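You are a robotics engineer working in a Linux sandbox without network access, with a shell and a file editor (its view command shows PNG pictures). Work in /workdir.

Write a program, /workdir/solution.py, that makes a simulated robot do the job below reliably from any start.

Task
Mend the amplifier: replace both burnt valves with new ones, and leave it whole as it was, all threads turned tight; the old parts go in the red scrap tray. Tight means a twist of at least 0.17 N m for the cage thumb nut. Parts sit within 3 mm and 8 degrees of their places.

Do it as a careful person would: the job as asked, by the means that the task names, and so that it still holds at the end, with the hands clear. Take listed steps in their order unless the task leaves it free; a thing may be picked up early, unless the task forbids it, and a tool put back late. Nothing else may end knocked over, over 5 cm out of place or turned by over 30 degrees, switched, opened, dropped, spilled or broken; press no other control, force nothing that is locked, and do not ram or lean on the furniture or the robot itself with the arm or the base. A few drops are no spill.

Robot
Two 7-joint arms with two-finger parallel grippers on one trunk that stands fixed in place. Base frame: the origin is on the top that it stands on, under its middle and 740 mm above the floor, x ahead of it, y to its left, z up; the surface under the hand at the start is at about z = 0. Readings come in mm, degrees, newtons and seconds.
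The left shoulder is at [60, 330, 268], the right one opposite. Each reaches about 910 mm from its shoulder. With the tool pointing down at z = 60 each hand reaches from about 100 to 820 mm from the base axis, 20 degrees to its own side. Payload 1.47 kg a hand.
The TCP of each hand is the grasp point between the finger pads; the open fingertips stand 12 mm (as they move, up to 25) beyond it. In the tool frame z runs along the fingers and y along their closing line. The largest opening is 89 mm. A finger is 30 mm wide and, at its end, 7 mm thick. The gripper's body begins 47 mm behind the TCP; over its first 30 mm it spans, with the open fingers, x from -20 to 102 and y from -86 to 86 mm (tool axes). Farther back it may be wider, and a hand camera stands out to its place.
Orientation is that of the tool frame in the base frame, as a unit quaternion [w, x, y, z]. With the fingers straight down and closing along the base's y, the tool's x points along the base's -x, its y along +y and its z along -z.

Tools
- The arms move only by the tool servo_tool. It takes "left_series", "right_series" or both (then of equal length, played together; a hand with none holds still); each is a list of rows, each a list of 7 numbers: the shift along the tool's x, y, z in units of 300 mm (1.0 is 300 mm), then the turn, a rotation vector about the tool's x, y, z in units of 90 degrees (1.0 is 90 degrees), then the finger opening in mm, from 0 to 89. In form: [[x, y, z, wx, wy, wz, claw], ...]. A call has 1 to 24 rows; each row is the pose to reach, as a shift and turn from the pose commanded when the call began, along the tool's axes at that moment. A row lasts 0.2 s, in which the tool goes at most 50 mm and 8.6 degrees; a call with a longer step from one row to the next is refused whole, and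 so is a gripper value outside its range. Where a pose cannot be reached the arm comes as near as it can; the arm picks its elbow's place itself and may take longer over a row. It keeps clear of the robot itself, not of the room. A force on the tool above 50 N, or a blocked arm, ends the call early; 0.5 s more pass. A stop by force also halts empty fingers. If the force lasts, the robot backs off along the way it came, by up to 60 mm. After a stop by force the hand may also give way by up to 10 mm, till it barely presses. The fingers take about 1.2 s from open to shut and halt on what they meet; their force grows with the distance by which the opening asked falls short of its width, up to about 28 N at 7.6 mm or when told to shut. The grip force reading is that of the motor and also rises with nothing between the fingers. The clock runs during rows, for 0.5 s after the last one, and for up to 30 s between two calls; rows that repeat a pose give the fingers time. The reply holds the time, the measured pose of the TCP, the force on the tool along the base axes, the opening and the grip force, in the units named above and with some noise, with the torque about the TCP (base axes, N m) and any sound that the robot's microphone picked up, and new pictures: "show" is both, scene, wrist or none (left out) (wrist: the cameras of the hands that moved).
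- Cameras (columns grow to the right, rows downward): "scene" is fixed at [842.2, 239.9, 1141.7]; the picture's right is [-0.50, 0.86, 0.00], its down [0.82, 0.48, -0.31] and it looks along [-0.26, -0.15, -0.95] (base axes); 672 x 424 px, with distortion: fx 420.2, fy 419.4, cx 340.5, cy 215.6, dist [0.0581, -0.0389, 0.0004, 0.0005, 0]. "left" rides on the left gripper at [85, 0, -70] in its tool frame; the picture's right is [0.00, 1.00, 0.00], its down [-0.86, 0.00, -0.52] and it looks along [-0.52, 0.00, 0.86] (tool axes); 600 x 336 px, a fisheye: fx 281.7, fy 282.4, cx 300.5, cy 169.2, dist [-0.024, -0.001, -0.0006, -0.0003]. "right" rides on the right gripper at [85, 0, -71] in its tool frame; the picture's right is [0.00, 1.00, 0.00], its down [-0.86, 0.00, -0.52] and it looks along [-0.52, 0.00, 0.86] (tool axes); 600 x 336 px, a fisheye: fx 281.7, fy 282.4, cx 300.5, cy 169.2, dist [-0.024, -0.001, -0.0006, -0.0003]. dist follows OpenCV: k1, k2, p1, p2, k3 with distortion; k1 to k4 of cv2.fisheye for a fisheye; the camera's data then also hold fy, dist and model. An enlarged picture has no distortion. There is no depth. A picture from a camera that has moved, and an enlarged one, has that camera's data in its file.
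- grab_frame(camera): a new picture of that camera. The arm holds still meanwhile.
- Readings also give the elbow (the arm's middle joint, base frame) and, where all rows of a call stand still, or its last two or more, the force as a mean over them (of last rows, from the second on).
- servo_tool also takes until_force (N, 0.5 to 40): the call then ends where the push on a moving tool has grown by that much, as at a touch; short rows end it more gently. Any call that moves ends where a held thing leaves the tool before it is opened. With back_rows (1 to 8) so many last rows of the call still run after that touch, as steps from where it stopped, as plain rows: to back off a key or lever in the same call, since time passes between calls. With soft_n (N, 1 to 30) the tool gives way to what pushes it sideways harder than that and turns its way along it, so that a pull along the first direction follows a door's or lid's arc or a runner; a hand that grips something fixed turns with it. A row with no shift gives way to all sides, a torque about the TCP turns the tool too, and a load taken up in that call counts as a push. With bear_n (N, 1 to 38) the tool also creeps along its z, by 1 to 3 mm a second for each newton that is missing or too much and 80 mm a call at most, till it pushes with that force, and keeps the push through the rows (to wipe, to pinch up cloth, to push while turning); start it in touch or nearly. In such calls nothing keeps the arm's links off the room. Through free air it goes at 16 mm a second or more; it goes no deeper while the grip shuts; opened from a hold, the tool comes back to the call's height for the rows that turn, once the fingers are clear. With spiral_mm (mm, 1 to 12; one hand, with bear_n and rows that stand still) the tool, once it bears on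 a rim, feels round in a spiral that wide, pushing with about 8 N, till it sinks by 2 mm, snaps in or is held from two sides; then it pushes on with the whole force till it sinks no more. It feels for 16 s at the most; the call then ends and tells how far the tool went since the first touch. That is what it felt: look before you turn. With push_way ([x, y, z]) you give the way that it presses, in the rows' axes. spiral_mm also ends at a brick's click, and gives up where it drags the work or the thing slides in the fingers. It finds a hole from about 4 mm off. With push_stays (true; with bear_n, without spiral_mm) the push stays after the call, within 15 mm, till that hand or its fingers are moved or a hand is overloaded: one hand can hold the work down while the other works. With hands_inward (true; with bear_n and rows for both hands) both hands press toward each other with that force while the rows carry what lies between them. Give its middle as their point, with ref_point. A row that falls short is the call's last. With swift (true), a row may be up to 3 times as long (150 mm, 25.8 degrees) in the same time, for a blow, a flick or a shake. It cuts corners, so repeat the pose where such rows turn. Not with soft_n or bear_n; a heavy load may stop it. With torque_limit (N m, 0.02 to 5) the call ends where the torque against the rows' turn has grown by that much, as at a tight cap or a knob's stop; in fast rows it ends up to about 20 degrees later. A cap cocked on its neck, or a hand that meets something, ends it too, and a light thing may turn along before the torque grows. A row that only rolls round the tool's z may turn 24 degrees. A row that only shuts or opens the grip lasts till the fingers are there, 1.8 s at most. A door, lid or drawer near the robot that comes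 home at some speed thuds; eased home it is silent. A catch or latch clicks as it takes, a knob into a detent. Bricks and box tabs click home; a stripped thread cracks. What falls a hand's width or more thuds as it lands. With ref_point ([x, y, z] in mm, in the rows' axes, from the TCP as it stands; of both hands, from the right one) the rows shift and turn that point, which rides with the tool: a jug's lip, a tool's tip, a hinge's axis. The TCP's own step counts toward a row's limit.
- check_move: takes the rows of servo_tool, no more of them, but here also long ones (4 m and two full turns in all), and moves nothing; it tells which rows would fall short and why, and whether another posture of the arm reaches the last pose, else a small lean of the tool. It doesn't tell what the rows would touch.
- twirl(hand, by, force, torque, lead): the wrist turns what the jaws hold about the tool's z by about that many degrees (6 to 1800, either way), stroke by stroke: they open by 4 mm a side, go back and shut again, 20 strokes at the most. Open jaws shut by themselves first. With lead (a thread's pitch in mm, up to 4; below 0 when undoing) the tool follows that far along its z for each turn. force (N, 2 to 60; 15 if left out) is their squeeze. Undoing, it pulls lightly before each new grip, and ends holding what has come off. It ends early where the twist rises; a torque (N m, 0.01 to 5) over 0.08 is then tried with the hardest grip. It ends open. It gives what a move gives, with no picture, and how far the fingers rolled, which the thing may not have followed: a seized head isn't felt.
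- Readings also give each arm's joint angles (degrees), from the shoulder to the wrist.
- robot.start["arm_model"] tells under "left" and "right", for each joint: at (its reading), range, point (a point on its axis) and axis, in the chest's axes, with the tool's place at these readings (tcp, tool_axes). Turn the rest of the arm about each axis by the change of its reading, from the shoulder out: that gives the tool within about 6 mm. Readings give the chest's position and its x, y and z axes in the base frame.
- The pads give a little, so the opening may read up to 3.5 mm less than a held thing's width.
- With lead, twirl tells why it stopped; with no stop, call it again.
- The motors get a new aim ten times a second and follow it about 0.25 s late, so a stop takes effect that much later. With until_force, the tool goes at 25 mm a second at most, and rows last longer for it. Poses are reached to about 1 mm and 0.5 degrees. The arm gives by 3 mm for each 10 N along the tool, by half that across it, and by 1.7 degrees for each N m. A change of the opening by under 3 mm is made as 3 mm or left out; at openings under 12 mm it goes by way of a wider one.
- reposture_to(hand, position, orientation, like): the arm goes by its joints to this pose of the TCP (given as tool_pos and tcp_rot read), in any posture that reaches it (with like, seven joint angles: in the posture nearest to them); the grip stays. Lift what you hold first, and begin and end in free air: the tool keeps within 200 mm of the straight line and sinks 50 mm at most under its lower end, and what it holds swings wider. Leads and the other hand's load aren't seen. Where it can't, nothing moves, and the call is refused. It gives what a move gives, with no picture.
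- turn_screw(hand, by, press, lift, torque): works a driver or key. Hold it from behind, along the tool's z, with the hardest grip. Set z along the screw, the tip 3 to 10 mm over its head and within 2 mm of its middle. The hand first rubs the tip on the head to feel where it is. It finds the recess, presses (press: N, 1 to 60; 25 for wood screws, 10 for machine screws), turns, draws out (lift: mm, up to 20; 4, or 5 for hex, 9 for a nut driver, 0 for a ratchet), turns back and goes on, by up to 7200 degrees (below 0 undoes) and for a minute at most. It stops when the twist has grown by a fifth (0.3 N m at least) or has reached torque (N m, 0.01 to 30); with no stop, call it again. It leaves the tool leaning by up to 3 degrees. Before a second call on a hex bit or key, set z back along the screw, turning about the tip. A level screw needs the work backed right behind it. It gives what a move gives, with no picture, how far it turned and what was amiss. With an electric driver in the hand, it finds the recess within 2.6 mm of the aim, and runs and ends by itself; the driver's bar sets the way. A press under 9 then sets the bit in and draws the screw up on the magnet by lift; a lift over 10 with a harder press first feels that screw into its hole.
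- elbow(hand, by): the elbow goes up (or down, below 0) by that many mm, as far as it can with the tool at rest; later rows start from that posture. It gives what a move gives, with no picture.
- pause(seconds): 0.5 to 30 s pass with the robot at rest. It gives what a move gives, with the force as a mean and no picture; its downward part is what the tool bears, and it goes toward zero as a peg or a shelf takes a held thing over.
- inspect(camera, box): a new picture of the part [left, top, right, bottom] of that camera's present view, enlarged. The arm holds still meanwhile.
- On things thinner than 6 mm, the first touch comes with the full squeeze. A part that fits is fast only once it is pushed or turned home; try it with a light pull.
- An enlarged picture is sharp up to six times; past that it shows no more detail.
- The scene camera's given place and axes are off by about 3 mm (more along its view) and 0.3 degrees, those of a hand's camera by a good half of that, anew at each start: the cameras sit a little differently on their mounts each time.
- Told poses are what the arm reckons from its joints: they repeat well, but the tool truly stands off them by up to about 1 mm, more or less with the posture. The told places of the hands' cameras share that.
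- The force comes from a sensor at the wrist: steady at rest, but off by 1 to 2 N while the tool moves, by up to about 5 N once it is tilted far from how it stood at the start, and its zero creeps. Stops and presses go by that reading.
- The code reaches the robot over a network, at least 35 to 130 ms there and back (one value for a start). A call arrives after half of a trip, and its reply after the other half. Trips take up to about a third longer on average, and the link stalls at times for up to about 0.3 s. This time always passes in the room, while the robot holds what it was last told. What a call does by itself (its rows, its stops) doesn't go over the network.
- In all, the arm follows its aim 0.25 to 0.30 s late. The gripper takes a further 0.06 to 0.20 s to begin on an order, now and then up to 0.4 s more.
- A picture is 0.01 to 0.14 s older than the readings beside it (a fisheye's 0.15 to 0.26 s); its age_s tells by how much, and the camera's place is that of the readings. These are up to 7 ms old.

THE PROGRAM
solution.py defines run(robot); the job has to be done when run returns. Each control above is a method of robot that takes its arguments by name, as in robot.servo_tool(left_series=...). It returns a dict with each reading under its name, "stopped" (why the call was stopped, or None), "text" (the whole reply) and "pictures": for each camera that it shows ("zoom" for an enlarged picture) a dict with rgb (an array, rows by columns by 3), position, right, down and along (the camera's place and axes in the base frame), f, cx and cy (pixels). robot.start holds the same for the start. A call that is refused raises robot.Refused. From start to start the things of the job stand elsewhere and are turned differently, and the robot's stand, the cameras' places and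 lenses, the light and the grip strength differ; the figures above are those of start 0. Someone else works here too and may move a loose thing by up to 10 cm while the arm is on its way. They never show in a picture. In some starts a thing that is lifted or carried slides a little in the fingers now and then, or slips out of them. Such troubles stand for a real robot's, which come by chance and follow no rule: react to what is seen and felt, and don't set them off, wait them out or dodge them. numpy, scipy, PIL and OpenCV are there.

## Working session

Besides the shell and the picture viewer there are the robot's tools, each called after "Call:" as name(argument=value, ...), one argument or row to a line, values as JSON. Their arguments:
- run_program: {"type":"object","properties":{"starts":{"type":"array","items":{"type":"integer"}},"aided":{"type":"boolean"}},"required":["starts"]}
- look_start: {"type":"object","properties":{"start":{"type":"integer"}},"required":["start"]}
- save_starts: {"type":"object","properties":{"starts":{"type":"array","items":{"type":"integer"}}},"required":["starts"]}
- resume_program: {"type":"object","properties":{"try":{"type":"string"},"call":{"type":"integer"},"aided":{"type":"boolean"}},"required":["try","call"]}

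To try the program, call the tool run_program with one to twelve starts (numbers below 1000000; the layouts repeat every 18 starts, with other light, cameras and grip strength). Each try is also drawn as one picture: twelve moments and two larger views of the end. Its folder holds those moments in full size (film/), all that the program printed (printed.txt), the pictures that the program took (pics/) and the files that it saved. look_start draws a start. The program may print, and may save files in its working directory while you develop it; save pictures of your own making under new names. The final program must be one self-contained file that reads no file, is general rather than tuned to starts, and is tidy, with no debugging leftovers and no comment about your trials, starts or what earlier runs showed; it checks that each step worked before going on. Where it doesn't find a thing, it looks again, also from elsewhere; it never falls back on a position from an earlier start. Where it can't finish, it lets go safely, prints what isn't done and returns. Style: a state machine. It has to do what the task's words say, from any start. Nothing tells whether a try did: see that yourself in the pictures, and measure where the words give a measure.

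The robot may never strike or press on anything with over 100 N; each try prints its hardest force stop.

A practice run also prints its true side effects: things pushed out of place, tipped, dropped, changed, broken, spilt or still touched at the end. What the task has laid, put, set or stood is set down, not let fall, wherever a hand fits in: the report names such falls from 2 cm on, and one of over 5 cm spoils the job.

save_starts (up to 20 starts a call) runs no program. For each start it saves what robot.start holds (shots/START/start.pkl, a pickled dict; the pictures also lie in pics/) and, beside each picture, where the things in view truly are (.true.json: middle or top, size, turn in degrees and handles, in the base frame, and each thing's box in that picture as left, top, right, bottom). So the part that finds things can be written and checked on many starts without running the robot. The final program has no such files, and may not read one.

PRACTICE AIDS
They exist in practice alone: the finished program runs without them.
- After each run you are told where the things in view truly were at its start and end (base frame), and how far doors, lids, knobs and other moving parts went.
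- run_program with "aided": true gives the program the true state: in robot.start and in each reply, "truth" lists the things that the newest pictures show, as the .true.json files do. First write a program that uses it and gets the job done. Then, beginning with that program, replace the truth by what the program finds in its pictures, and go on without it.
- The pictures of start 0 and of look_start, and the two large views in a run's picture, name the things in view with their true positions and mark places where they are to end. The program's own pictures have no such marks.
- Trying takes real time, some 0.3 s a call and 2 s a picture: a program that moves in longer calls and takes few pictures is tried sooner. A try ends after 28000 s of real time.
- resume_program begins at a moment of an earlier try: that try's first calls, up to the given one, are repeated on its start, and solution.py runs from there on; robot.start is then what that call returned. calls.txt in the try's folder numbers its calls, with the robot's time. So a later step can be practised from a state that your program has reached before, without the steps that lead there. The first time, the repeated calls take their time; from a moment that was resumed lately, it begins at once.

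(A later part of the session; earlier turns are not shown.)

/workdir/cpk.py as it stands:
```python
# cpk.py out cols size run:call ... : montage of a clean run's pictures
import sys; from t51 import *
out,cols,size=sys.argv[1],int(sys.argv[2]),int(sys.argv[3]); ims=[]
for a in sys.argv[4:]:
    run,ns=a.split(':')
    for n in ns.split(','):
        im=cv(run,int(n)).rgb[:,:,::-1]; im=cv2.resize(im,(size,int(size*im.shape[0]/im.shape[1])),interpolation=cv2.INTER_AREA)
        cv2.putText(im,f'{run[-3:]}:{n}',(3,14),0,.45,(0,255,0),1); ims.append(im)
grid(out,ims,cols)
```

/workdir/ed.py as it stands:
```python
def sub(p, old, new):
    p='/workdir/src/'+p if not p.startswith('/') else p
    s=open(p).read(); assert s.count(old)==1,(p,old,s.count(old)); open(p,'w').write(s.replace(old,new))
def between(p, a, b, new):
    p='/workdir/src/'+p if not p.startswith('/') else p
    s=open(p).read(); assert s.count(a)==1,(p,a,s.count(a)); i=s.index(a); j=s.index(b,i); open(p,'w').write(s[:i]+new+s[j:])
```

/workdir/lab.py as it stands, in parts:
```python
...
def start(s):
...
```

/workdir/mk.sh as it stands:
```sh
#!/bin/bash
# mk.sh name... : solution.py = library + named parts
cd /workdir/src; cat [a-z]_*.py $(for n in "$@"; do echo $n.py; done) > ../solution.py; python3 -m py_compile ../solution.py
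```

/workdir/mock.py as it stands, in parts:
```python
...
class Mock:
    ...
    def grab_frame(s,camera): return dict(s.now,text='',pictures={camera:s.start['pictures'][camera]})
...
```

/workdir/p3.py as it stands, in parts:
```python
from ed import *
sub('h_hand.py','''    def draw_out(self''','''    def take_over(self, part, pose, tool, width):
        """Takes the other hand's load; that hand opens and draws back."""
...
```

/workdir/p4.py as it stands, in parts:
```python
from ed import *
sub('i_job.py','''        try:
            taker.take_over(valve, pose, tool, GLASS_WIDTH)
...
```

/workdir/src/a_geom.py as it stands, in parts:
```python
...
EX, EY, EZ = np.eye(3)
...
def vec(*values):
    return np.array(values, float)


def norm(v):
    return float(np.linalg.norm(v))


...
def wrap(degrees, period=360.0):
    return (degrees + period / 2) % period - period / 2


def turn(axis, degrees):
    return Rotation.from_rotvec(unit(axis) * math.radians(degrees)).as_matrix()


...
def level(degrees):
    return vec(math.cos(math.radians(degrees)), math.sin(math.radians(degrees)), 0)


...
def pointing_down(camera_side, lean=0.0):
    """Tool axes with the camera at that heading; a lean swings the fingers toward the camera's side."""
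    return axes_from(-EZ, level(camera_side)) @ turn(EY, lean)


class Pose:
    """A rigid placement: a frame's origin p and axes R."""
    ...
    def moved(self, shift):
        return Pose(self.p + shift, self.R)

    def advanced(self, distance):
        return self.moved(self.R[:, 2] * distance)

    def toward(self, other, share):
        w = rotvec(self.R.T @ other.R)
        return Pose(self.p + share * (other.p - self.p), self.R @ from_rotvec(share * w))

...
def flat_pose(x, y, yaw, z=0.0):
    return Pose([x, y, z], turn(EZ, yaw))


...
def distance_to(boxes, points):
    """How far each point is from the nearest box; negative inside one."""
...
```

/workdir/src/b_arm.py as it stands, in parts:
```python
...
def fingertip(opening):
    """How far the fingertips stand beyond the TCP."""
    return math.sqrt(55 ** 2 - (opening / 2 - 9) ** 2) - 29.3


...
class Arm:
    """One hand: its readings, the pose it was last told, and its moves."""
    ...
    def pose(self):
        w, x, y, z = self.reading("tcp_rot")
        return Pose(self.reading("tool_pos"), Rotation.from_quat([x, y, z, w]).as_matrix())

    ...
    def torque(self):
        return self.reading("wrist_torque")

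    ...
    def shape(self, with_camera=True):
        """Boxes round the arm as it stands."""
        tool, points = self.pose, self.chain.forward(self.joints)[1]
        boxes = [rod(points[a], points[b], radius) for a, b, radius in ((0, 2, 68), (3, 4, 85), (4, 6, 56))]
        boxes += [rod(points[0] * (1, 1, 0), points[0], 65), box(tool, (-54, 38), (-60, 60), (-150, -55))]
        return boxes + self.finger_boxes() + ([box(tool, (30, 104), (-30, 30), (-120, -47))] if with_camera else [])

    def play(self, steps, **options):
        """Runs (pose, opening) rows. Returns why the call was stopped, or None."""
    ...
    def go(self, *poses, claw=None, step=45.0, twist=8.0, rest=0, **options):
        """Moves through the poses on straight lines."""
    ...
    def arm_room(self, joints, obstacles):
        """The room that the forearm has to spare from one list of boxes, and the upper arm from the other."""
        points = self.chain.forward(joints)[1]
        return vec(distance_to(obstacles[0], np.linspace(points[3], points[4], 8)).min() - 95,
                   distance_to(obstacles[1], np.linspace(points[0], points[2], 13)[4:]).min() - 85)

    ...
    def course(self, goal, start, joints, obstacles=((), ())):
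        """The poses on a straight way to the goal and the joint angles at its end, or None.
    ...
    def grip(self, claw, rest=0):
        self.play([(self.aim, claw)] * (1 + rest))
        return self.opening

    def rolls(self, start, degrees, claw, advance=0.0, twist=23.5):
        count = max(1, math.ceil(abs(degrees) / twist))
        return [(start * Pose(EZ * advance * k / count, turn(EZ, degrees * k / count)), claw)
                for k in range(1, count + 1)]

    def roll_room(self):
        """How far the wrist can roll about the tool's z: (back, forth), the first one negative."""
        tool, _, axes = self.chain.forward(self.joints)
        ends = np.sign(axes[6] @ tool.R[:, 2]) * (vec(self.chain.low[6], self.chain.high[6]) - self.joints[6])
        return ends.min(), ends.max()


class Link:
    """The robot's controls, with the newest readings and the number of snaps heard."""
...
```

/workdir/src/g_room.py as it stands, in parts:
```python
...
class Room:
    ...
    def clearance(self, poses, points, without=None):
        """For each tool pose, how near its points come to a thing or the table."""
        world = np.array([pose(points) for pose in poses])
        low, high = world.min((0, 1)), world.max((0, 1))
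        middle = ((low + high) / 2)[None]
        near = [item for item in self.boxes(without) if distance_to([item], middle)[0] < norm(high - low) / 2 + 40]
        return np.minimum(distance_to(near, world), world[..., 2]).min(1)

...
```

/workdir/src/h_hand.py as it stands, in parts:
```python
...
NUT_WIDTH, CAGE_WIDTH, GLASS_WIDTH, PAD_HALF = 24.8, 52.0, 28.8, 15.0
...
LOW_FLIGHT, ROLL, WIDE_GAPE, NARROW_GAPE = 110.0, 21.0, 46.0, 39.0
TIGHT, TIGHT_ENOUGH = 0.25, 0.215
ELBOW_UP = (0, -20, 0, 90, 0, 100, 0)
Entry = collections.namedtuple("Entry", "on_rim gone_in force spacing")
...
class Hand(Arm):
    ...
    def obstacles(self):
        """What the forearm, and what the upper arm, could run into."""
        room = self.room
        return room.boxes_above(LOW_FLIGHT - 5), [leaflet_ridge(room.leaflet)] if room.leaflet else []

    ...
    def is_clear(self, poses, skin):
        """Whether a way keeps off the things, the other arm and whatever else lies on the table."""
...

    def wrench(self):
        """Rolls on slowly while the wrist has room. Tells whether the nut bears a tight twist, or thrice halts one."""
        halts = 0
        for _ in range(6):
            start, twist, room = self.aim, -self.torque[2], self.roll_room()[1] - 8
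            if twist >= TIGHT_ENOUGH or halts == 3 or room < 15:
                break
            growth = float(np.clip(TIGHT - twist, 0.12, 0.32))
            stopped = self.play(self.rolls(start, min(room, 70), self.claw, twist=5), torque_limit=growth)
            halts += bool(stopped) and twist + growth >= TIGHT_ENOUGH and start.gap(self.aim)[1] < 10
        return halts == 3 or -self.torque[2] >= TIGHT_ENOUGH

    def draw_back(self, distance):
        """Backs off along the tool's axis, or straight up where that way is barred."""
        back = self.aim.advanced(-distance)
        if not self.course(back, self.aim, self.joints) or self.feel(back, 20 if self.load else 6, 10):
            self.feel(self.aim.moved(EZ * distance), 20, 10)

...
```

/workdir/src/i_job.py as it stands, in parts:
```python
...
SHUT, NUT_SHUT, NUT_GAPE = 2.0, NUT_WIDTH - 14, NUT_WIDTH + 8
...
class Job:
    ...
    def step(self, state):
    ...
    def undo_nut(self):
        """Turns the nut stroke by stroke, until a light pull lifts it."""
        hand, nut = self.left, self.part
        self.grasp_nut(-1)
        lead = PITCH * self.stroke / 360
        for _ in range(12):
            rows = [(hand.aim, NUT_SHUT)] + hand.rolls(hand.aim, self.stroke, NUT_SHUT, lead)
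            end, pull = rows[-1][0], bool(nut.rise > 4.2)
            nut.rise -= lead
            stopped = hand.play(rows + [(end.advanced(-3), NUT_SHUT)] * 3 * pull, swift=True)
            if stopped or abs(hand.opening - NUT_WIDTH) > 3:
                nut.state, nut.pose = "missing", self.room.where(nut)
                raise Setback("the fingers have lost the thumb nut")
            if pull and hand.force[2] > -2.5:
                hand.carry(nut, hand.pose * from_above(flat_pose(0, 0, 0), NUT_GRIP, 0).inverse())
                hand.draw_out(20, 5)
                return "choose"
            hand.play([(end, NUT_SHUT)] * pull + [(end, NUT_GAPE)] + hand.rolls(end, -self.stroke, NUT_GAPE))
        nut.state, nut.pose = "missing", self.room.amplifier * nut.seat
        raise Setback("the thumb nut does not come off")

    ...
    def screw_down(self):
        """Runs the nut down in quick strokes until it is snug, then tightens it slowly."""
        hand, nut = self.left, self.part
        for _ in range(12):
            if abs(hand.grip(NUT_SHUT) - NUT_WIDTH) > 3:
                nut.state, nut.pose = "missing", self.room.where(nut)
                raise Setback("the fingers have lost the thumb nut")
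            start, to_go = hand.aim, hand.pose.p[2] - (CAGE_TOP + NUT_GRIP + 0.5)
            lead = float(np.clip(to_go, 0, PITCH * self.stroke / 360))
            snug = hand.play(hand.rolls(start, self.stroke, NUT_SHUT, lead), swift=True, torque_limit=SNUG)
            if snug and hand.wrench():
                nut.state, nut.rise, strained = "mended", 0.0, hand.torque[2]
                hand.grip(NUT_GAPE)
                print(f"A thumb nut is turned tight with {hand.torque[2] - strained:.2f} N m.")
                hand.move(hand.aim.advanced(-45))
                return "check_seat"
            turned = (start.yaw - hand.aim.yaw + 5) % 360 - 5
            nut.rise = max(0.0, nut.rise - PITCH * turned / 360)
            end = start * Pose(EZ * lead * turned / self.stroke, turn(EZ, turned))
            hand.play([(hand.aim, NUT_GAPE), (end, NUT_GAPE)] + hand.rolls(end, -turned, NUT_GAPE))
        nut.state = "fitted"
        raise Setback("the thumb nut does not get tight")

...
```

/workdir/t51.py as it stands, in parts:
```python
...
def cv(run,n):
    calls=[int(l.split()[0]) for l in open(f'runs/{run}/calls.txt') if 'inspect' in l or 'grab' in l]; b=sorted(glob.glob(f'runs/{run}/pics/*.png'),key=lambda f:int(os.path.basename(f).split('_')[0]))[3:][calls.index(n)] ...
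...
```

```bash
cd /workdir && python3 - <<'E'
from ed import *
between('h_hand.py','    def wrench(self):','    def draw_back(','''    def wrench(self, idle_twist):
        """Rolls on in small steps until the nut is tight, and returns the twist that it bears; or None.

        It goes by plain steps, since the wrist springs back after a stop."""
        twists = [0.0, 0.0]
        while len(twists) < 40 and self.roll_room()[1] > 10:
            self.play(self.rolls(self.aim, 3, self.claw))
            twists.append(self.torque[2] - idle_twist)
            if np.mean(twists[-3:]) >= TIGHT:
                return np.mean(twists[-3:])
            if len(twists) > 10 and np.mean(np.abs(twists[-8:])) < 0.05:
                break
        return None

''')
sub('h_hand.py','TIGHT, TIGHT_ENOUGH = 0.25, 0.215\n','TIGHT = 0.26\n')
sub('i_job.py','''        for _ in range(12):
            if abs(hand.grip(NUT_SHUT) - NUT_WIDTH) > 3:''','''        for _ in range(12):
            idle_twist = hand.torque[2]
            if abs(hand.grip(NUT_SHUT) - NUT_WIDTH) > 3:''')
sub('i_job.py','''            if snug and hand.wrench():
                nut.state, nut.rise, strained = "mended", 0.0, hand.torque[2]
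                hand.grip(NUT_GAPE)
                print(f"A thumb nut is turned tight with {hand.torque[2] - strained:.2f} N m.")
''','''            twist = snug and hand.wrench(idle_twist)
            if twist:
                nut.state, nut.rise = "mended", 0.0
                print(f"A thumb nut is turned tight with {twist:.2f} N m.")
                hand.grip(NUT_GAPE)
''')
E
grep -n "def rolls" -A12 src/b_arm.py; grep -n "twist=5\|TIGHT" src/[a-z]_*.py; sed -n 215,251p src/b_arm.py; awk '$2>470' runs/038_start190/calls.txt | awk '{d=$2-p; p=$2; printf "%s@%d%s ",$1,$2,($4=="inspect"?"I":($4=="reposture_to"?"R":($4=="grab_frame"?"G":"")))}'
```

```text
227:    def rolls(self, start, degrees, claw, advance=0.0, twist=23.5):
228-        count = max(1, math.ceil(abs(degrees) / twist))
229-        return [(start * Pose(EZ * advance * k / count, turn(EZ, degrees * k / count)), claw)
230-                for k in range(1, count + 1)]
231-
232-    def roll_room(self):
233-        """How far the wrist can roll about the tool's z: (back, forth), the first one negative."""
234-        tool, _, axes = self.chain.forward(self.joints)
235-        ends = np.sign(axes[6] @ tool.R[:, 2]) * (vec(self.chain.low[6], self.chain.high[6]) - self.joints[6])
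236-        return ends.min(), ends.max()
237-
238-
239-class Link:
src/h_hand.py:7:TIGHT = 0.26
src/h_hand.py:223:            if np.mean(twists[-3:]) >= TIGHT:

    def settle(self, goal):
        """Trims the aim if the tool has come to rest beside the goal."""
        here = self.pose
        miss = goal.p - here.p
        if norm(np.cross(miss, goal.R[:, 2])) > 1.0 or here.gap(goal)[1] > 0.7:
            self.go(Pose(self.aim.p + 0.7 * miss, goal.R @ here.R.T @ self.aim.R))

    def grip(self, claw, rest=0):
        self.play([(self.aim, claw)] * (1 + rest))
        return self.opening

    def rolls(self, start, degrees, claw, advance=0.0, twist=23.5):
        count = max(1, math.ceil(abs(degrees) / twist))
        return [(start * Pose(EZ * advance * k / count, turn(EZ, degrees * k / count)), claw)
                for k in range(1, count + 1)]

    def roll_room(self):
        """How far the wrist can roll about the tool's z: (back, forth), the first one negative."""
        tool, _, axes = self.chain.forward(self.joints)
        ends = np.sign(axes[6] @ tool.R[:, 2]) * (vec(self.chain.low[6], self.chain.high[6]) - self.joints[6])
        return ends.min(), ends.max()


class Link:
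    """The robot's controls, with the newest readings and the number of snaps heard."""

    def __init__(self, robot):
        self.robot, self.latest, self.snaps = robot, dict(robot.start), 0

    def call(self, control, **arguments):
        reply = getattr(self.robot, control)(**arguments)
        self.latest.update(reply)
        self.snaps += any("heard" in line and "snap" in line for line in reply["text"].splitlines())
        return reply


246@471 247@471I 248@475 249@475I 250@476 251@477 252@480 253@481 254@482 255@484 256@485 257@486 258@490 259@492 260@492I 261@494 262@496 263@496I 264@498 265@500 266@500I 267@500G 268@504 269@506 270@506I 271@509 272@510R 273@510I 274@513 275@514R 276@518 277@518I 278@521 279@523R 280@523I 281@525 282@527 283@528 284@528I 285@531 286@531I 287@533 288@534I 289@536 290@536I 291@539 292@539I 293@542 294@542I 295@544 296@544I 297@547 298@547I 299@550 300@550I 301@553 302@553I 303@557 304@558R 305@560 306@561I 307@563 308@565R 309@565I 310@567 311@569R 312@573 313@573I 314@576 315@578R 316@578I 317@581 318@581I 319@584 320@584I 321@586 322@587 323@587I 324@590 325@590I 326@594 327@595R 328@597 329@597I 330@600 331@601R 332@601I 333@604 334@608 335@608I 336@611 337@613R 338@613I 339@615 340@617 341@617 342@617I 343@620 344@620I 345@623 346@623I 347@626 348@626I 349@630 350@631R 351@634 352@634I 353@636 354@638R 355@638I 356@640 357@643 358@645 359@647 360@648R 361@649 362@649I 363@651 364@652 365@654R 366@654I 367@656 368@657I 369@658 370@660 371@661 372@661I 373@664 374@664I 375@665 376@667 377@668 378@668I 379@671 380@671I 381@674 382@675R 383@675I 384@679 385@679I 386@681 387@681I 388@684 389@684I 390@686 391@686I 392@689 393@689I 394@691 395@692I 396@693 397@695 398@696I 399@698 400@700R 401@700I 402@702 403@706 404@707R 405@707I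 406@710 407@711R 408@711I 409@713 410@715 411@716 412@719 413@720 414@721 415@722 416@723 417@724 418@725 419@726 420@727 421@728 422@729 423@731 424@732 425@733 
```

```bash
cd /workdir && python3 - <<'E'
from ed import *
sub('b_arm.py','''advance=0.0, twist=23.5):
        count = max(1, math.ceil(abs(degrees) / twist))''','''advance=0.0):
        count = max(1, math.ceil(abs(degrees) / 23.5))''')
E
cat > t56.py <<'E'
from t51 import *
run='038_start190'
for n in (396,398,401,405,408):
    try:
        v=cv(run,n); print(n,v.pose.p.round(),v.pose.R[:,2].round(2))
    except Exception as e: print(n,e)
import glob; print(sorted(glob.glob(f'runs/{run}/pics/*.png'),key=lambda f:int(os.path.basename(f).split('_')[0]))[-6:])
E
python3 t56.py; cat > solution.py <<'E'
import pickle
def run(robot):
    pickle.dump({k: v for k, v in robot.start.items() if k != "pictures"}, open("state.pkl", "wb"))
    print({k: v for k, v in robot.start.items() if k.startswith(("left", "right"))}, list(robot.start))
    print([t for t in robot.grab_frame(camera="scene")["truth"] if "cage" in t["name"] or "leaf" in t["name"]])
E
```

```text
396 396 is not in list
398 [ 651. -274.  384.] [-0.14 -0.5  -0.86]
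401 [ 630. -491.  384.] [-0.04  0.52 -0.86]
405 [ 446. -150.  300.] [-0.19 -0.6  -0.78]
408 [ 454. -309.  313.] [-0.12  0.5  -0.86]
['runs/038_start190/pics/438_zoom.png', 'runs/038_start190/pics/440_zoom.png', 'runs/038_start190/pics/443_zoom.png', 'runs/038_start190/pics/446_zoom.png', 'runs/038_start190/pics/450_zoom.png', 'runs/038_start190/pics/453_zoom.png']
```

Call:
resume_program(
  try="038_start190",
  call=412,
  aided=true,
)

```text
start 190: the program ran to its end; ended at 718 s after 1 calls; force stops 0; side effects: none; picture: runs/043_start190/film.png
truly, at the start (base frame, mm): amplifier chassis middle [503.0, 77.0, 77.0], turned 68.0 degrees; valve cage middle [497.0, 79.0, 96.0], turned 68.0 degrees; new valve middle [643.0, -322.0, 15.0], turned -29.0 degrees; new valve middle [492.0, -335.0, 15.0], turned -72.0 degrees; cage thumb nut middle [472.0, 16.0, 149.0], turned 68.0 degrees; cage thumb nut middle [522.0, 142.0, 149.0], turned 68.0 degrees; burnt valve middle [487.0, 55.0, 84.0], turned 68.0 degrees; burnt valve middle [506.0, 103.0, 84.0], turned 68.0 degrees; red scrap tray top [518.0, 426.0, 3.0], turned 82.0 degrees; amplifier leaflet middle [231.0, 126.0, 133.0], turned 93.0 degrees; valve block middle [599.0, -241.0, 12.0], turned 83.0 degrees
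truly, at the end (base frame, mm): amplifier chassis middle [502.0, 77.0, 77.0], turned 68.0 degrees; valve cage middle [331.0, -220.0, 26.0], turned 155.0 degrees; new valve middle [507.0, 103.0, 84.0], turned 69.0 degrees; new valve middle [488.0, 55.0, 84.0], turned 69.0 degrees; cage thumb nut middle [421.0, 281.0, 6.0], turned 152.0 degrees; cage thumb nut middle [386.0, 199.0, 6.0], turned 54.0 degrees; burnt valve middle [459.0, 425.0, 19.0], turned 150.0 degrees; burnt valve middle [518.0, 422.0, 18.0], turned -30.0 degrees; red scrap tray top [518.0, 426.0, 3.0], turned 82.0 degrees; valve block middle [599.0, -241.0, 12.0], turned 83.0 degrees; green band t-shirt middle [412.0, -544.0, 46.0], its own corners (two of the hem, then the upper outer ends) [[313.0, -501.0, 2.0], [345.0, -519.0, 1.0], [315.0, -583.0, 30.0], [315.0, -569.0, 4.0]], the middle of its top edge [470.0, -565.0, 79.0], 13% lying open
{'left_tool_pos': [434.0, -224.3, 284.7], 'left_tcp_rot': [0.001, 0.784, -0.62, 0.0], 'left_wrist_force': [0.4, -0.2, -0.4], 'left_wrist_torque': [0.02, 0.06, 0.01], 'left_opening': 88.8, 'left_grip_force': 0.1, 'left_joint angles': [55.8, 55.0, 0.4, 24.5, -0.2, 100.5, -20.7], 'left_elbow': [211.0, 106.0, 393.1], 'right_tool_pos': [419.5, -379.7, 419.7], 'right_tcp_rot': [0.002, 1.0, 0.001, 0.0], 'right_wrist_force': [0.5, -0.3, -0.6], 'right_wrist_torque': [0.05, 0.08, 0.0], 'right_opening': 88.8, 'right_grip_force': 0.1, 'right_joint angles': [-5.4, -19.5, -1.8, 104.9, -0.8, 94.6, -7.2], 'right_elbow': [12.0, -327.0, 561.9], "right joints allow a turn about the tool's z of": [190.0, -180.0]} ['stopped', 'text', 'time_s', 'left_tool_pos', 'left_tcp_rot', 'left_wrist_force', 'left_wrist_torque', 'left_opening', 'left_grip_force', 'left_joint angles', 'left_elbow',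 'right_tool_pos', 'right_tcp_rot', 'right_wrist_force', 'right_wrist_torque', 'right_opening', 'right_grip_force', 'right_joint angles', 'right_elbow', "right joints allow a turn about the tool's z of", 'chest position', 'chest axes', 'truth', 'pictures', 'arm_model']
[{'name': 'valve cage', 'centre': [331.0, -220.0, 26.0], 'size': [168.0, 52.0, 92.0], 'yaw': 155.0, 'tilt': 90, 'foot_top_z': [0.0, 52.0]}, {'name': 'cage thumb nut', 'centre': [421.0, 281.0, 6.0], 'size': [25.0, 25.0, 12.0], 'yaw': 152.0, 'tilt': 0, 'foot_top_z': [0.0, 12.0]}, {'name': 'cage thumb nut', 'centre': [386.0, 199.0, 6.0], 'size': [25.0, 25.0, 12.0], 'yaw': 54.0, 'tilt': 0, 'foot_top_z': [0.0, 12.0]}]
```

```bash
cd /workdir && cat > t57.py <<'E'
import mock, pickle
from mock import *
st=pickle.load(open('runs/043_start190/state.pkl','rb'))
robot=Mock(10); mock.JOB=job=Job(robot); room=job.room; job.step('survey')
room.amplifier=flat_pose(497,79,68); room.leaflet=flat_pose(*room.leaflet.p[:2],room.leaflet.yaw); print(room.leaflet.p,room.leaflet.yaw)
room.cage.state='missing'
job.link.latest.update({k:v for k,v in st.items() if k.startswith(('left','right'))})
for h in job.hands: h.aim=h.pose
h=job.left; print(h.pose.p,h.pose.yaw,h.joints,h.arm_room(h.joints,h.obstacles()))
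skin=h.skin(89); obstacles=h.obstacles(); goal=h.home
for height in (0,150,200,250,300,370):
    raised=[pose.moved(EZ*(height-pose.p[2])) for pose in (h.aim,goal) if pose.p[2]<height-10]
    poses,joints=[h.aim],h.joints; why='ok'
    for station in raised+[goal]:
        c=h.course(station,poses[-1],joints,obstacles)
        if c is None: why=f'course to {station.p.round()} fails; without obstacles: {h.course(station,poses[-1],joints) is not None}'; break
        poses,joints=poses+c[0]+c[0][-1:],c[1]
    else:
        other=h.other.shape(); world=np.array([p(skin) for p in poses])
        why=f'clear {h.is_clear(poses,skin)} other gap {distance_to(other,world).min(1).round()[:8]} yaws {[round(p.yaw) for p in poses[:8]]}'
    print(height,why)
E
OMP_NUM_THREADS=1 python3 t57.py
```

```text
[228. 126.   0.] 91.0
[ 434.  -224.3  284.7] -76.67498998084338 [ 55.8  55.    0.4  24.5  -0.2 100.5 -20.7] [24.71987468 15.74796005]
0 clear False other gap [ 22.  38.  67. 106. 151. 198. 247. 297.] yaws [-77, -71, -66, -60, -55, -49, -44, -38]
150 clear False other gap [ 22.  38.  67. 106. 151. 198. 247. 297.] yaws [-77, -71, -66, -60, -55, -49, -44, -38]
200 clear False other gap [ 22.  38.  67. 106. 151. 198. 247. 297.] yaws [-77, -71, -66, -60, -55, -49, -44, -38]
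250 clear False other gap [ 22.  38.  67. 106. 151. 198. 247. 297.] yaws [-77, -71, -66, -60, -55, -49, -44, -38]
300 course to [ 434. -224.  300.] fails; without obstacles: False
370 course to [ 434. -224.  370.] fails; without obstacles: False
```

```bash
cd /workdir && ./mk.sh && wc -l solution.py && cat >> t57.py <<'E'
poses=[h.aim]+h.course(goal,h.aim,h.joints,obstacles)[0]
poses=[a.toward(b,s) for a,b in zip(poses,poses[1:]) for s in (0,.33,.67)]+poses[-1:]
world=np.array([p(skin) for p in poses])
print('room',room.clearance(poses,skin).round()[:14]); print('other',distance_to(h.other.shape(),world).min(1).round()[:14]); print('h',world[...,2].min(1).round()[:14])
for k,b in enumerate(h.other.shape()): print(k,distance_to([b],world).min(1).round()[:6])
print(np.linalg.norm((world-world[0])[...,:2],axis=-1).max(1).round()[:6])
E
OMP_NUM_THREADS=1 python3 t57.py | tail -14
```

```text
2550 solution.py
room [203. 197. 192. 188. 183. 173. 164. 157. 150. 145. 142. 140. 140. 141.]
other [ 22.  21.  26.  38.  51.  58.  67.  79.  92. 106. 120. 136. 151. 166.]
h [272. 274. 275. 277. 279. 281. 283. 284. 286. 288. 290. 292. 293. 295.]
0 [222. 225. 229. 233. 237. 242.]
1 [ 40.  51.  64.  77.  90. 104.]
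2 [ 62.  76.  90. 104. 118. 133.]
3 [227. 229. 232. 236. 240. 245.]
4 [58. 73. 87. 88. 92. 98.]
5 [22. 21. 26. 38. 51. 66.]
6 [35. 48. 49. 48. 51. 58.]
7 [ 88. 102. 116. 131. 146. 161.]
8 [102. 114. 127. 140. 154. 169.]
9 [ 83.  84.  88.  94. 102. 112.]
[ 0. 17. 35. 52. 69. 86.]
```

```bash
cd /workdir && python3 cpk.py v/c2.png 4 380 038_start190:277,280,405,408 037_start174:96,99,104,106; sed -n 1,60p src/f_things.py; grep -n "def cage_outline" -A14 src/f_things.py
```

```text
# ---------------------------------------------------------------- the things of the job
# The amplifier's frame lies on the table under the middle of the cage, x along it, the arrows toward -y.

DECK, SOCKET_TOP, STUD_TOP, TRANSFORMER_TOP = 50.0, 54.0, 153.0, 110.0
CAGE_HEIGHT, NUT_HEIGHT, BLOCK_HEIGHT, TRAY_FLOOR = 92.5, 12.0, 23.0, 3.0
POST_X, SOCKET_X, HOLE_X = 68.0, 26.0, 37.0
CAGE_TOP = DECK + CAGE_HEIGHT
LEAFLET_BOARD = Pose((0, -96, 0), turn(EX, -27.2))
NUT_ON_RIM = Pose((-NUT_HEIGHT / 2, 0, 11.8), axes_from(EX, EZ))


def cage_pattern(floor):
    top = floor + CAGE_HEIGHT
    return [(spots(both(0, 16, 32, 48), (-17, 0, 17), top) + spots(both(79), both(21), top), "red", 3),
            (spots(both(100, 115), (-15, 0, 15), top) + spots(both(0, 35, 70), both(42), top), "red", -2)]


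def on_leaflet(*places):
    return [(across, -96 + 136 * z / 265, z) for across, z in places]


AMPLIFIER_PATTERN = [(spots(both(116, 139, 162), (15, 33), TRANSFORMER_TOP), "dark", 2),
                     (spots(both(0, 20, 40, 60, 70), (-62, -52), DECK), "pale", -1),
                     (spots(both(26), [-36], DECK), "yellow", 0.3),
                     (spots(both(100, 115), (-65, -50, -35), DECK), "pale", 0.5),
                     (spots(both(139), (-28, 76), TRANSFORMER_TOP) + spots(both(186), (15, 33), TRANSFORMER_TOP)
                      + spots(both(0, 40), (45, 65), DECK), "dark", -1)]
TRAY_PATTERN = [(spots(both(0, 30, 64), both(0, 45, 89), 15), "red", 1),
                (spots(both(88), both(0, 40, 80), 15) + spots(both(0, 28, 56), both(113), 15), "red", -1)]
BLOCK_PATTERN = [(spots(both(0, 18, 50, 69), both(29), BLOCK_HEIGHT) + spots(both(0, 66), [0], BLOCK_HEIGHT),
                  "wood", 1),
                 (spots(both(0, 30, 60), both(45), BLOCK_HEIGHT) + spots(both(85), both(0, 22), BLOCK_HEIGHT),
                  "wood", -1)]
LEAFLET_PATTERN = [(on_leaflet((-42, 80), (43, 72), (85, 72), (181, 72), (-20, 50), (15, 50), (131, 44),
                               (-182, 190), (-90, 180)), "dark", 1),
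                   (on_leaflet((-12, 80), (10, 80), (122, 62), (144, 62), (134, 198)), "red", 1),
                   (on_leaflet(*((x, z) for x in (-138, -40, 0, 40, 100, 165) for z in (16, 110)), (63, 72), (-65, 72)),
                    "pale", 1)]


def nut_pattern(floor):
    top = floor + NUT_HEIGHT
    return [(ring(8, 8, top), "yellow", 1), (ring(24, 12, top), "yellow", -1)]


def amplifier_boxes(pose):
    boxes = [box(pose, both(180), (-75, 75), (0, DECK)), box(pose, both(70), (-89, -75), (12, 38))]
    for side in (-1, 1):
        boxes += [box(pose, (side * 109, side * 169), (9, 39), (DECK, TRANSFORMER_TOP)),
                  box(pose, (side * 113, side * 165), (-14, 62), (DECK, 104)),
                  box(pose, (side * 132, side * 158), (-61, -35), (DECK, 100)),
                  box(pose, (side * POST_X - 5, side * POST_X + 5), both(5), (DECK, STUD_TOP))]
    return boxes


def cage_box(pose):
    """The cage's frame lies in the middle of its lower rim."""
    return box(pose, both(84), both(26), (0, CAGE_HEIGHT))


144:def cage_outline(eye):
145-    holes = [round_edge(vec(x, 0, CAGE_HEIGHT), 3.7, 0, 24) for x in both(POST_X)]
146-    return np.vstack(holes + [oblong_edge(-84, 84, -26, 26, CAGE_HEIGHT, 0, 3)])
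147-
148-
149-def block_outline(eye):
150-    return np.vstack([oblong_edge(-75, 75, -35, 35, BLOCK_HEIGHT, -1, 4)]
151-                     + [round_edge(vec(x, 0, BLOCK_HEIGHT), 10.5, 1, 16) for x in both(HOLE_X)])
152-
153-
154-def tray_outline(eye):
155-    return oblong_edge(-75, 75, -100, 100, 30, 0, 10)
156-
157-
158-# A valve's frame lies in its middle, z toward its top, x toward its stripe.
```

View /workdir/v/c2.png

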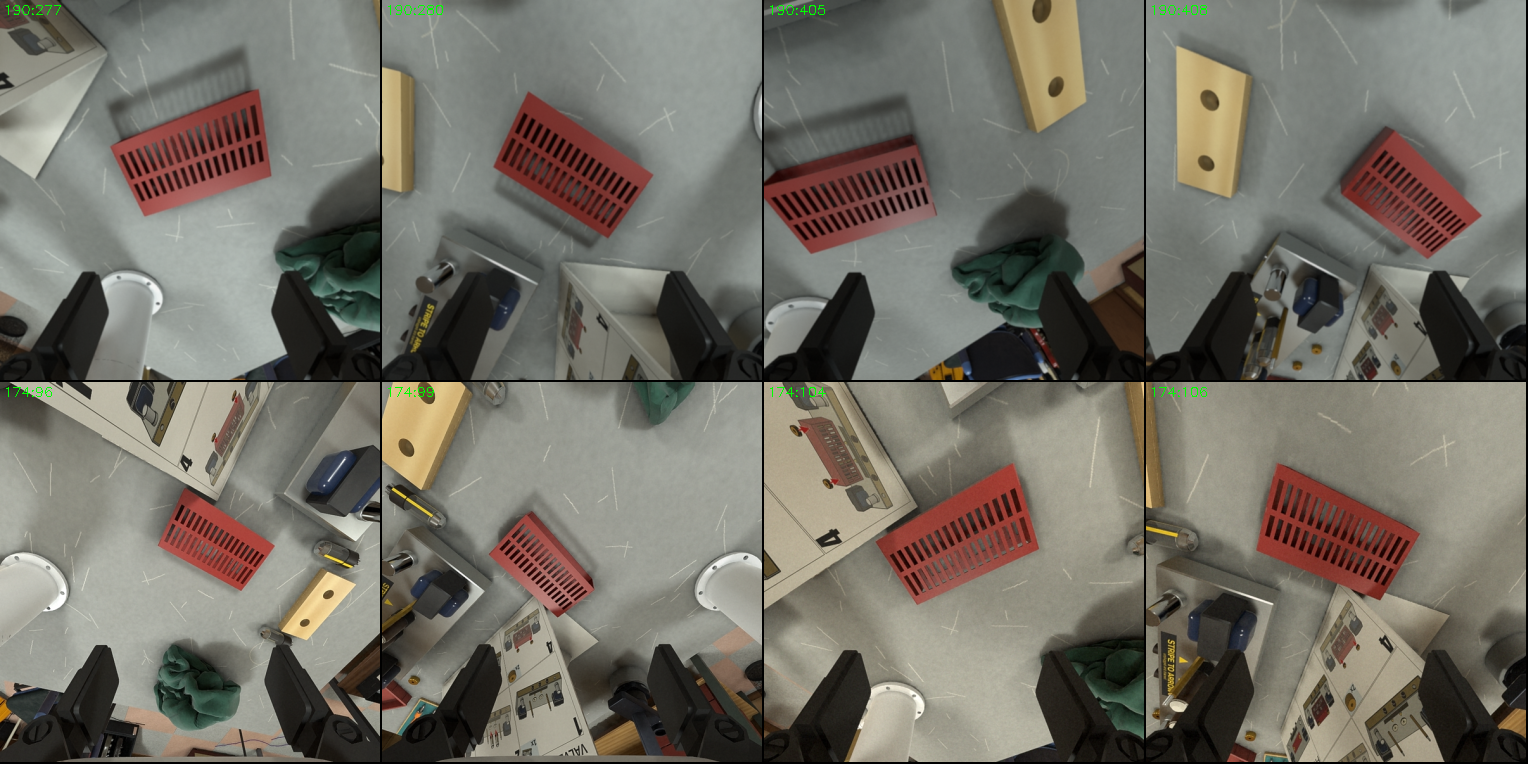

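```bash
cd /workdir && cat > src/e22.py <<'E'


def run(robot):
    link = Link(robot); arm = Arm(link, "left"); right = Arm(link, "right")
    def truth(tag):
        t = [t for t in robot.grab_frame(camera="scene")["truth"] + robot.grab_frame(camera="left")["truth"] if t["name"] == "valve cage"]
        print(tag, arm.pose.p, "F", arm.force, t and (t[0]["centre"], t[0]["yaw"], t[0]["tilt"]))
        return t and t[0]
    right.go(right.aim.moved(vec(0, -120, 0)))
    GAPE = 70
    mid, mouth = vec(331, -220, 0), 65
    press = lambda mid, mouth: Pose(mid + EZ * 52, pointing_down(mouth)).advanced(-fingertip(GAPE))
    tool = press(mid, mouth)
    arm.go(Pose(tool.p + EZ * 180, tool.R), claw=GAPE); arm.go(tool.moved(EZ * 12), step=25)
    print(arm.go(tool.moved(-EZ * 5), step=3, until_force=2)); truth("touch")
    mid, mouth = vec(370, -270, 0), 20
    goal = press(mid, mouth); goal = Pose((*goal.p[:2], arm.aim.p[2]), goal.R)
    print(arm.go(goal, step=6, twist=4, rest=1, bear_n=5)); truth("dragged")
    arm.go(arm.aim.moved(EZ * 12), step=4); t = truth("lifted")
    mid, mouth = vec(*t["centre"][:2], 0), t["yaw"] - 90 if abs(wrap(t["yaw"] - 90 - mouth)) < 90 else t["yaw"] + 90
    out, D = level(mouth), 8
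    def at(theta):
        c, s = math.cos(math.radians(theta)), math.sin(math.radians(theta))
        corner = mid + out * (46 - D * c + 52 * s) + EZ * (D * s + 52 * c)
        R = turn(level(mouth + 90), 10) @ pointing_down(mouth)
        return Pose(corner, R) * Pose((PAD_HALF, 0, -fingertip(GAPE)), np.eye(3))
    print("axes", at(0).R.round(2))
    arm.go(at(0).moved(EZ * 12)); print(arm.go(at(0).moved(-EZ * 4), step=3, until_force=2)); truth("touch")
    for a, b in ((0, 25), (25, 50), (50, 75)):
        shift = arm.aim.p - at(a).p
        print(arm.play([(at(th).moved(shift), GAPE) for th in range(a + 5, b + 1, 5)], bear_n=3)); truth(b)
    arm.go(arm.aim.moved(out * 25 + EZ * 3), step=3); truth("out")
    arm.go(arm.aim.moved(out * 15 + EZ * 120), step=20); truth("up")
E
./mk.sh e22; grep -n "^def pointing_down" -A5 src/a_geom.py; grep -n "^def fingertip" -A4 src/b_arm.py
```

```text
71:def pointing_down(camera_side, lean=0.0):
72-    """Tool axes with the camera at that heading; a lean swings the fingers toward the camera's side."""
73-    return axes_from(-EZ, level(camera_side)) @ turn(EY, lean)
74-
75-
76-class Pose:
58:def fingertip(opening):
59-    """How far the fingertips stand beyond the TCP."""
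60-    return math.sqrt(55 ** 2 - (opening / 2 - 9) ** 2) - 29.3
61-
62-
```

Call:
resume_program(
  try="038_start190",
  call=412,
  aided=true,
)

```text
start 190: the program ran to its end; ended at 745 s after 31 calls; force stops 0; side effects: none; picture: runs/044_start190/film.png
truly, at the start (base frame, mm): amplifier chassis middle [503.0, 77.0, 77.0], turned 68.0 degrees; valve cage middle [497.0, 79.0, 96.0], turned 68.0 degrees; new valve middle [643.0, -322.0, 15.0], turned -29.0 degrees; new valve middle [492.0, -335.0, 15.0], turned -72.0 degrees; cage thumb nut middle [472.0, 16.0, 149.0], turned 68.0 degrees; cage thumb nut middle [522.0, 142.0, 149.0], turned 68.0 degrees; burnt valve middle [487.0, 55.0, 84.0], turned 68.0 degrees; burnt valve middle [506.0, 103.0, 84.0], turned 68.0 degrees; red scrap tray top [518.0, 426.0, 3.0], turned 82.0 degrees; amplifier leaflet middle [231.0, 126.0, 133.0], turned 93.0 degrees; valve block middle [599.0, -241.0, 12.0], turned 83.0 degrees
truly, at the end (base frame, mm): amplifier chassis middle [502.0, 77.0, 77.0], turned 68.0 degrees; valve cage middle [372.0, -265.0, 26.0], turned 119.0 degrees; new valve middle [507.0, 103.0, 84.0], turned 69.0 degrees; new valve middle [488.0, 55.0, 84.0], turned 69.0 degrees; cage thumb nut middle [421.0, 281.0, 6.0], turned 152.0 degrees; cage thumb nut middle [386.0, 199.0, 6.0], turned 54.0 degrees; burnt valve middle [459.0, 425.0, 19.0], turned 150.0 degrees; burnt valve middle [518.0, 422.0, 18.0], turned -30.0 degrees; red scrap tray top [518.0, 426.0, 3.0], turned 82.0 degrees; valve block middle [599.0, -241.0, 12.0], turned 83.0 degrees; green band t-shirt middle [412.0, -544.0, 46.0], its own corners (two of the hem, then the upper outer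 ends) [[313.0, -501.0, 2.0], [345.0, -519.0, 1.0], [315.0, -583.0, 30.0], [315.0, -569.0, 4.0]], the middle of its top edge [470.0, -565.0, 79.0], 13% lying open; amplifier leaflet middle [231.0, 126.0, 133.0], turned 93.0 degrees
stopped in row 6 (left hand): the force on the tool changed by as much as was asked; the commanded pose now lies on the row's line, as far along as the tool got
touch [ 331.3 -220.3   71.1] F [ 0.6 -0.3  0.3] ([331.0, -220.0, 26.0], 155.0, 90)
None
dragged [ 370.  -270.8   70.8] F [-1.   1.5  5.3] ([372.0, -265.0, 26.0], 119.0, 90)
lifted [ 370.6 -270.2   79.1] F [ 0.4 -0.3 -0.4] ([372.0, -265.0, 26.0], 119.0, 90)
axes [[ 0.86  0.48 -0.15]
 [ 0.48 -0.87 -0.08]
 [-0.17 -0.   -0.98]]
stopped in row 5 (left hand): the force on the tool changed by as much as was asked; the commanded pose now lies on the row's line, as far along as the tool got
touch [ 421.6 -237.    69.6] F [ 0.5 -0.2  0.2] ([372.0, -265.0, 26.0], 119.0, 90)
None
25 [ 440.1 -226.6   62.2] F [ 0.  -0.1 -0.1] ([372.0, -265.0, 26.0], 119.0, 90)
None
50 [ 456.7 -217.4   43.1] F [ 0.2 -0.1 -0.3] ([372.0, -265.0, 26.0], 119.0, 90)
None
75 [ 466.4 -213.5   21.2] F [-2.6  0.   6.2] ([372.0, -265.0, 26.0], 119.0, 90)
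out [ 488.1 -201.6   21.5] F [-1.7 -1.4  3.5] ([372.0, -265.0, 26.0], 119.0, 90)
up [ 501.7 -192.3  139.9] F [ 0.1  0.  -0.2] ([372.0, -265.0, 26.0], 119.0, 90)
```

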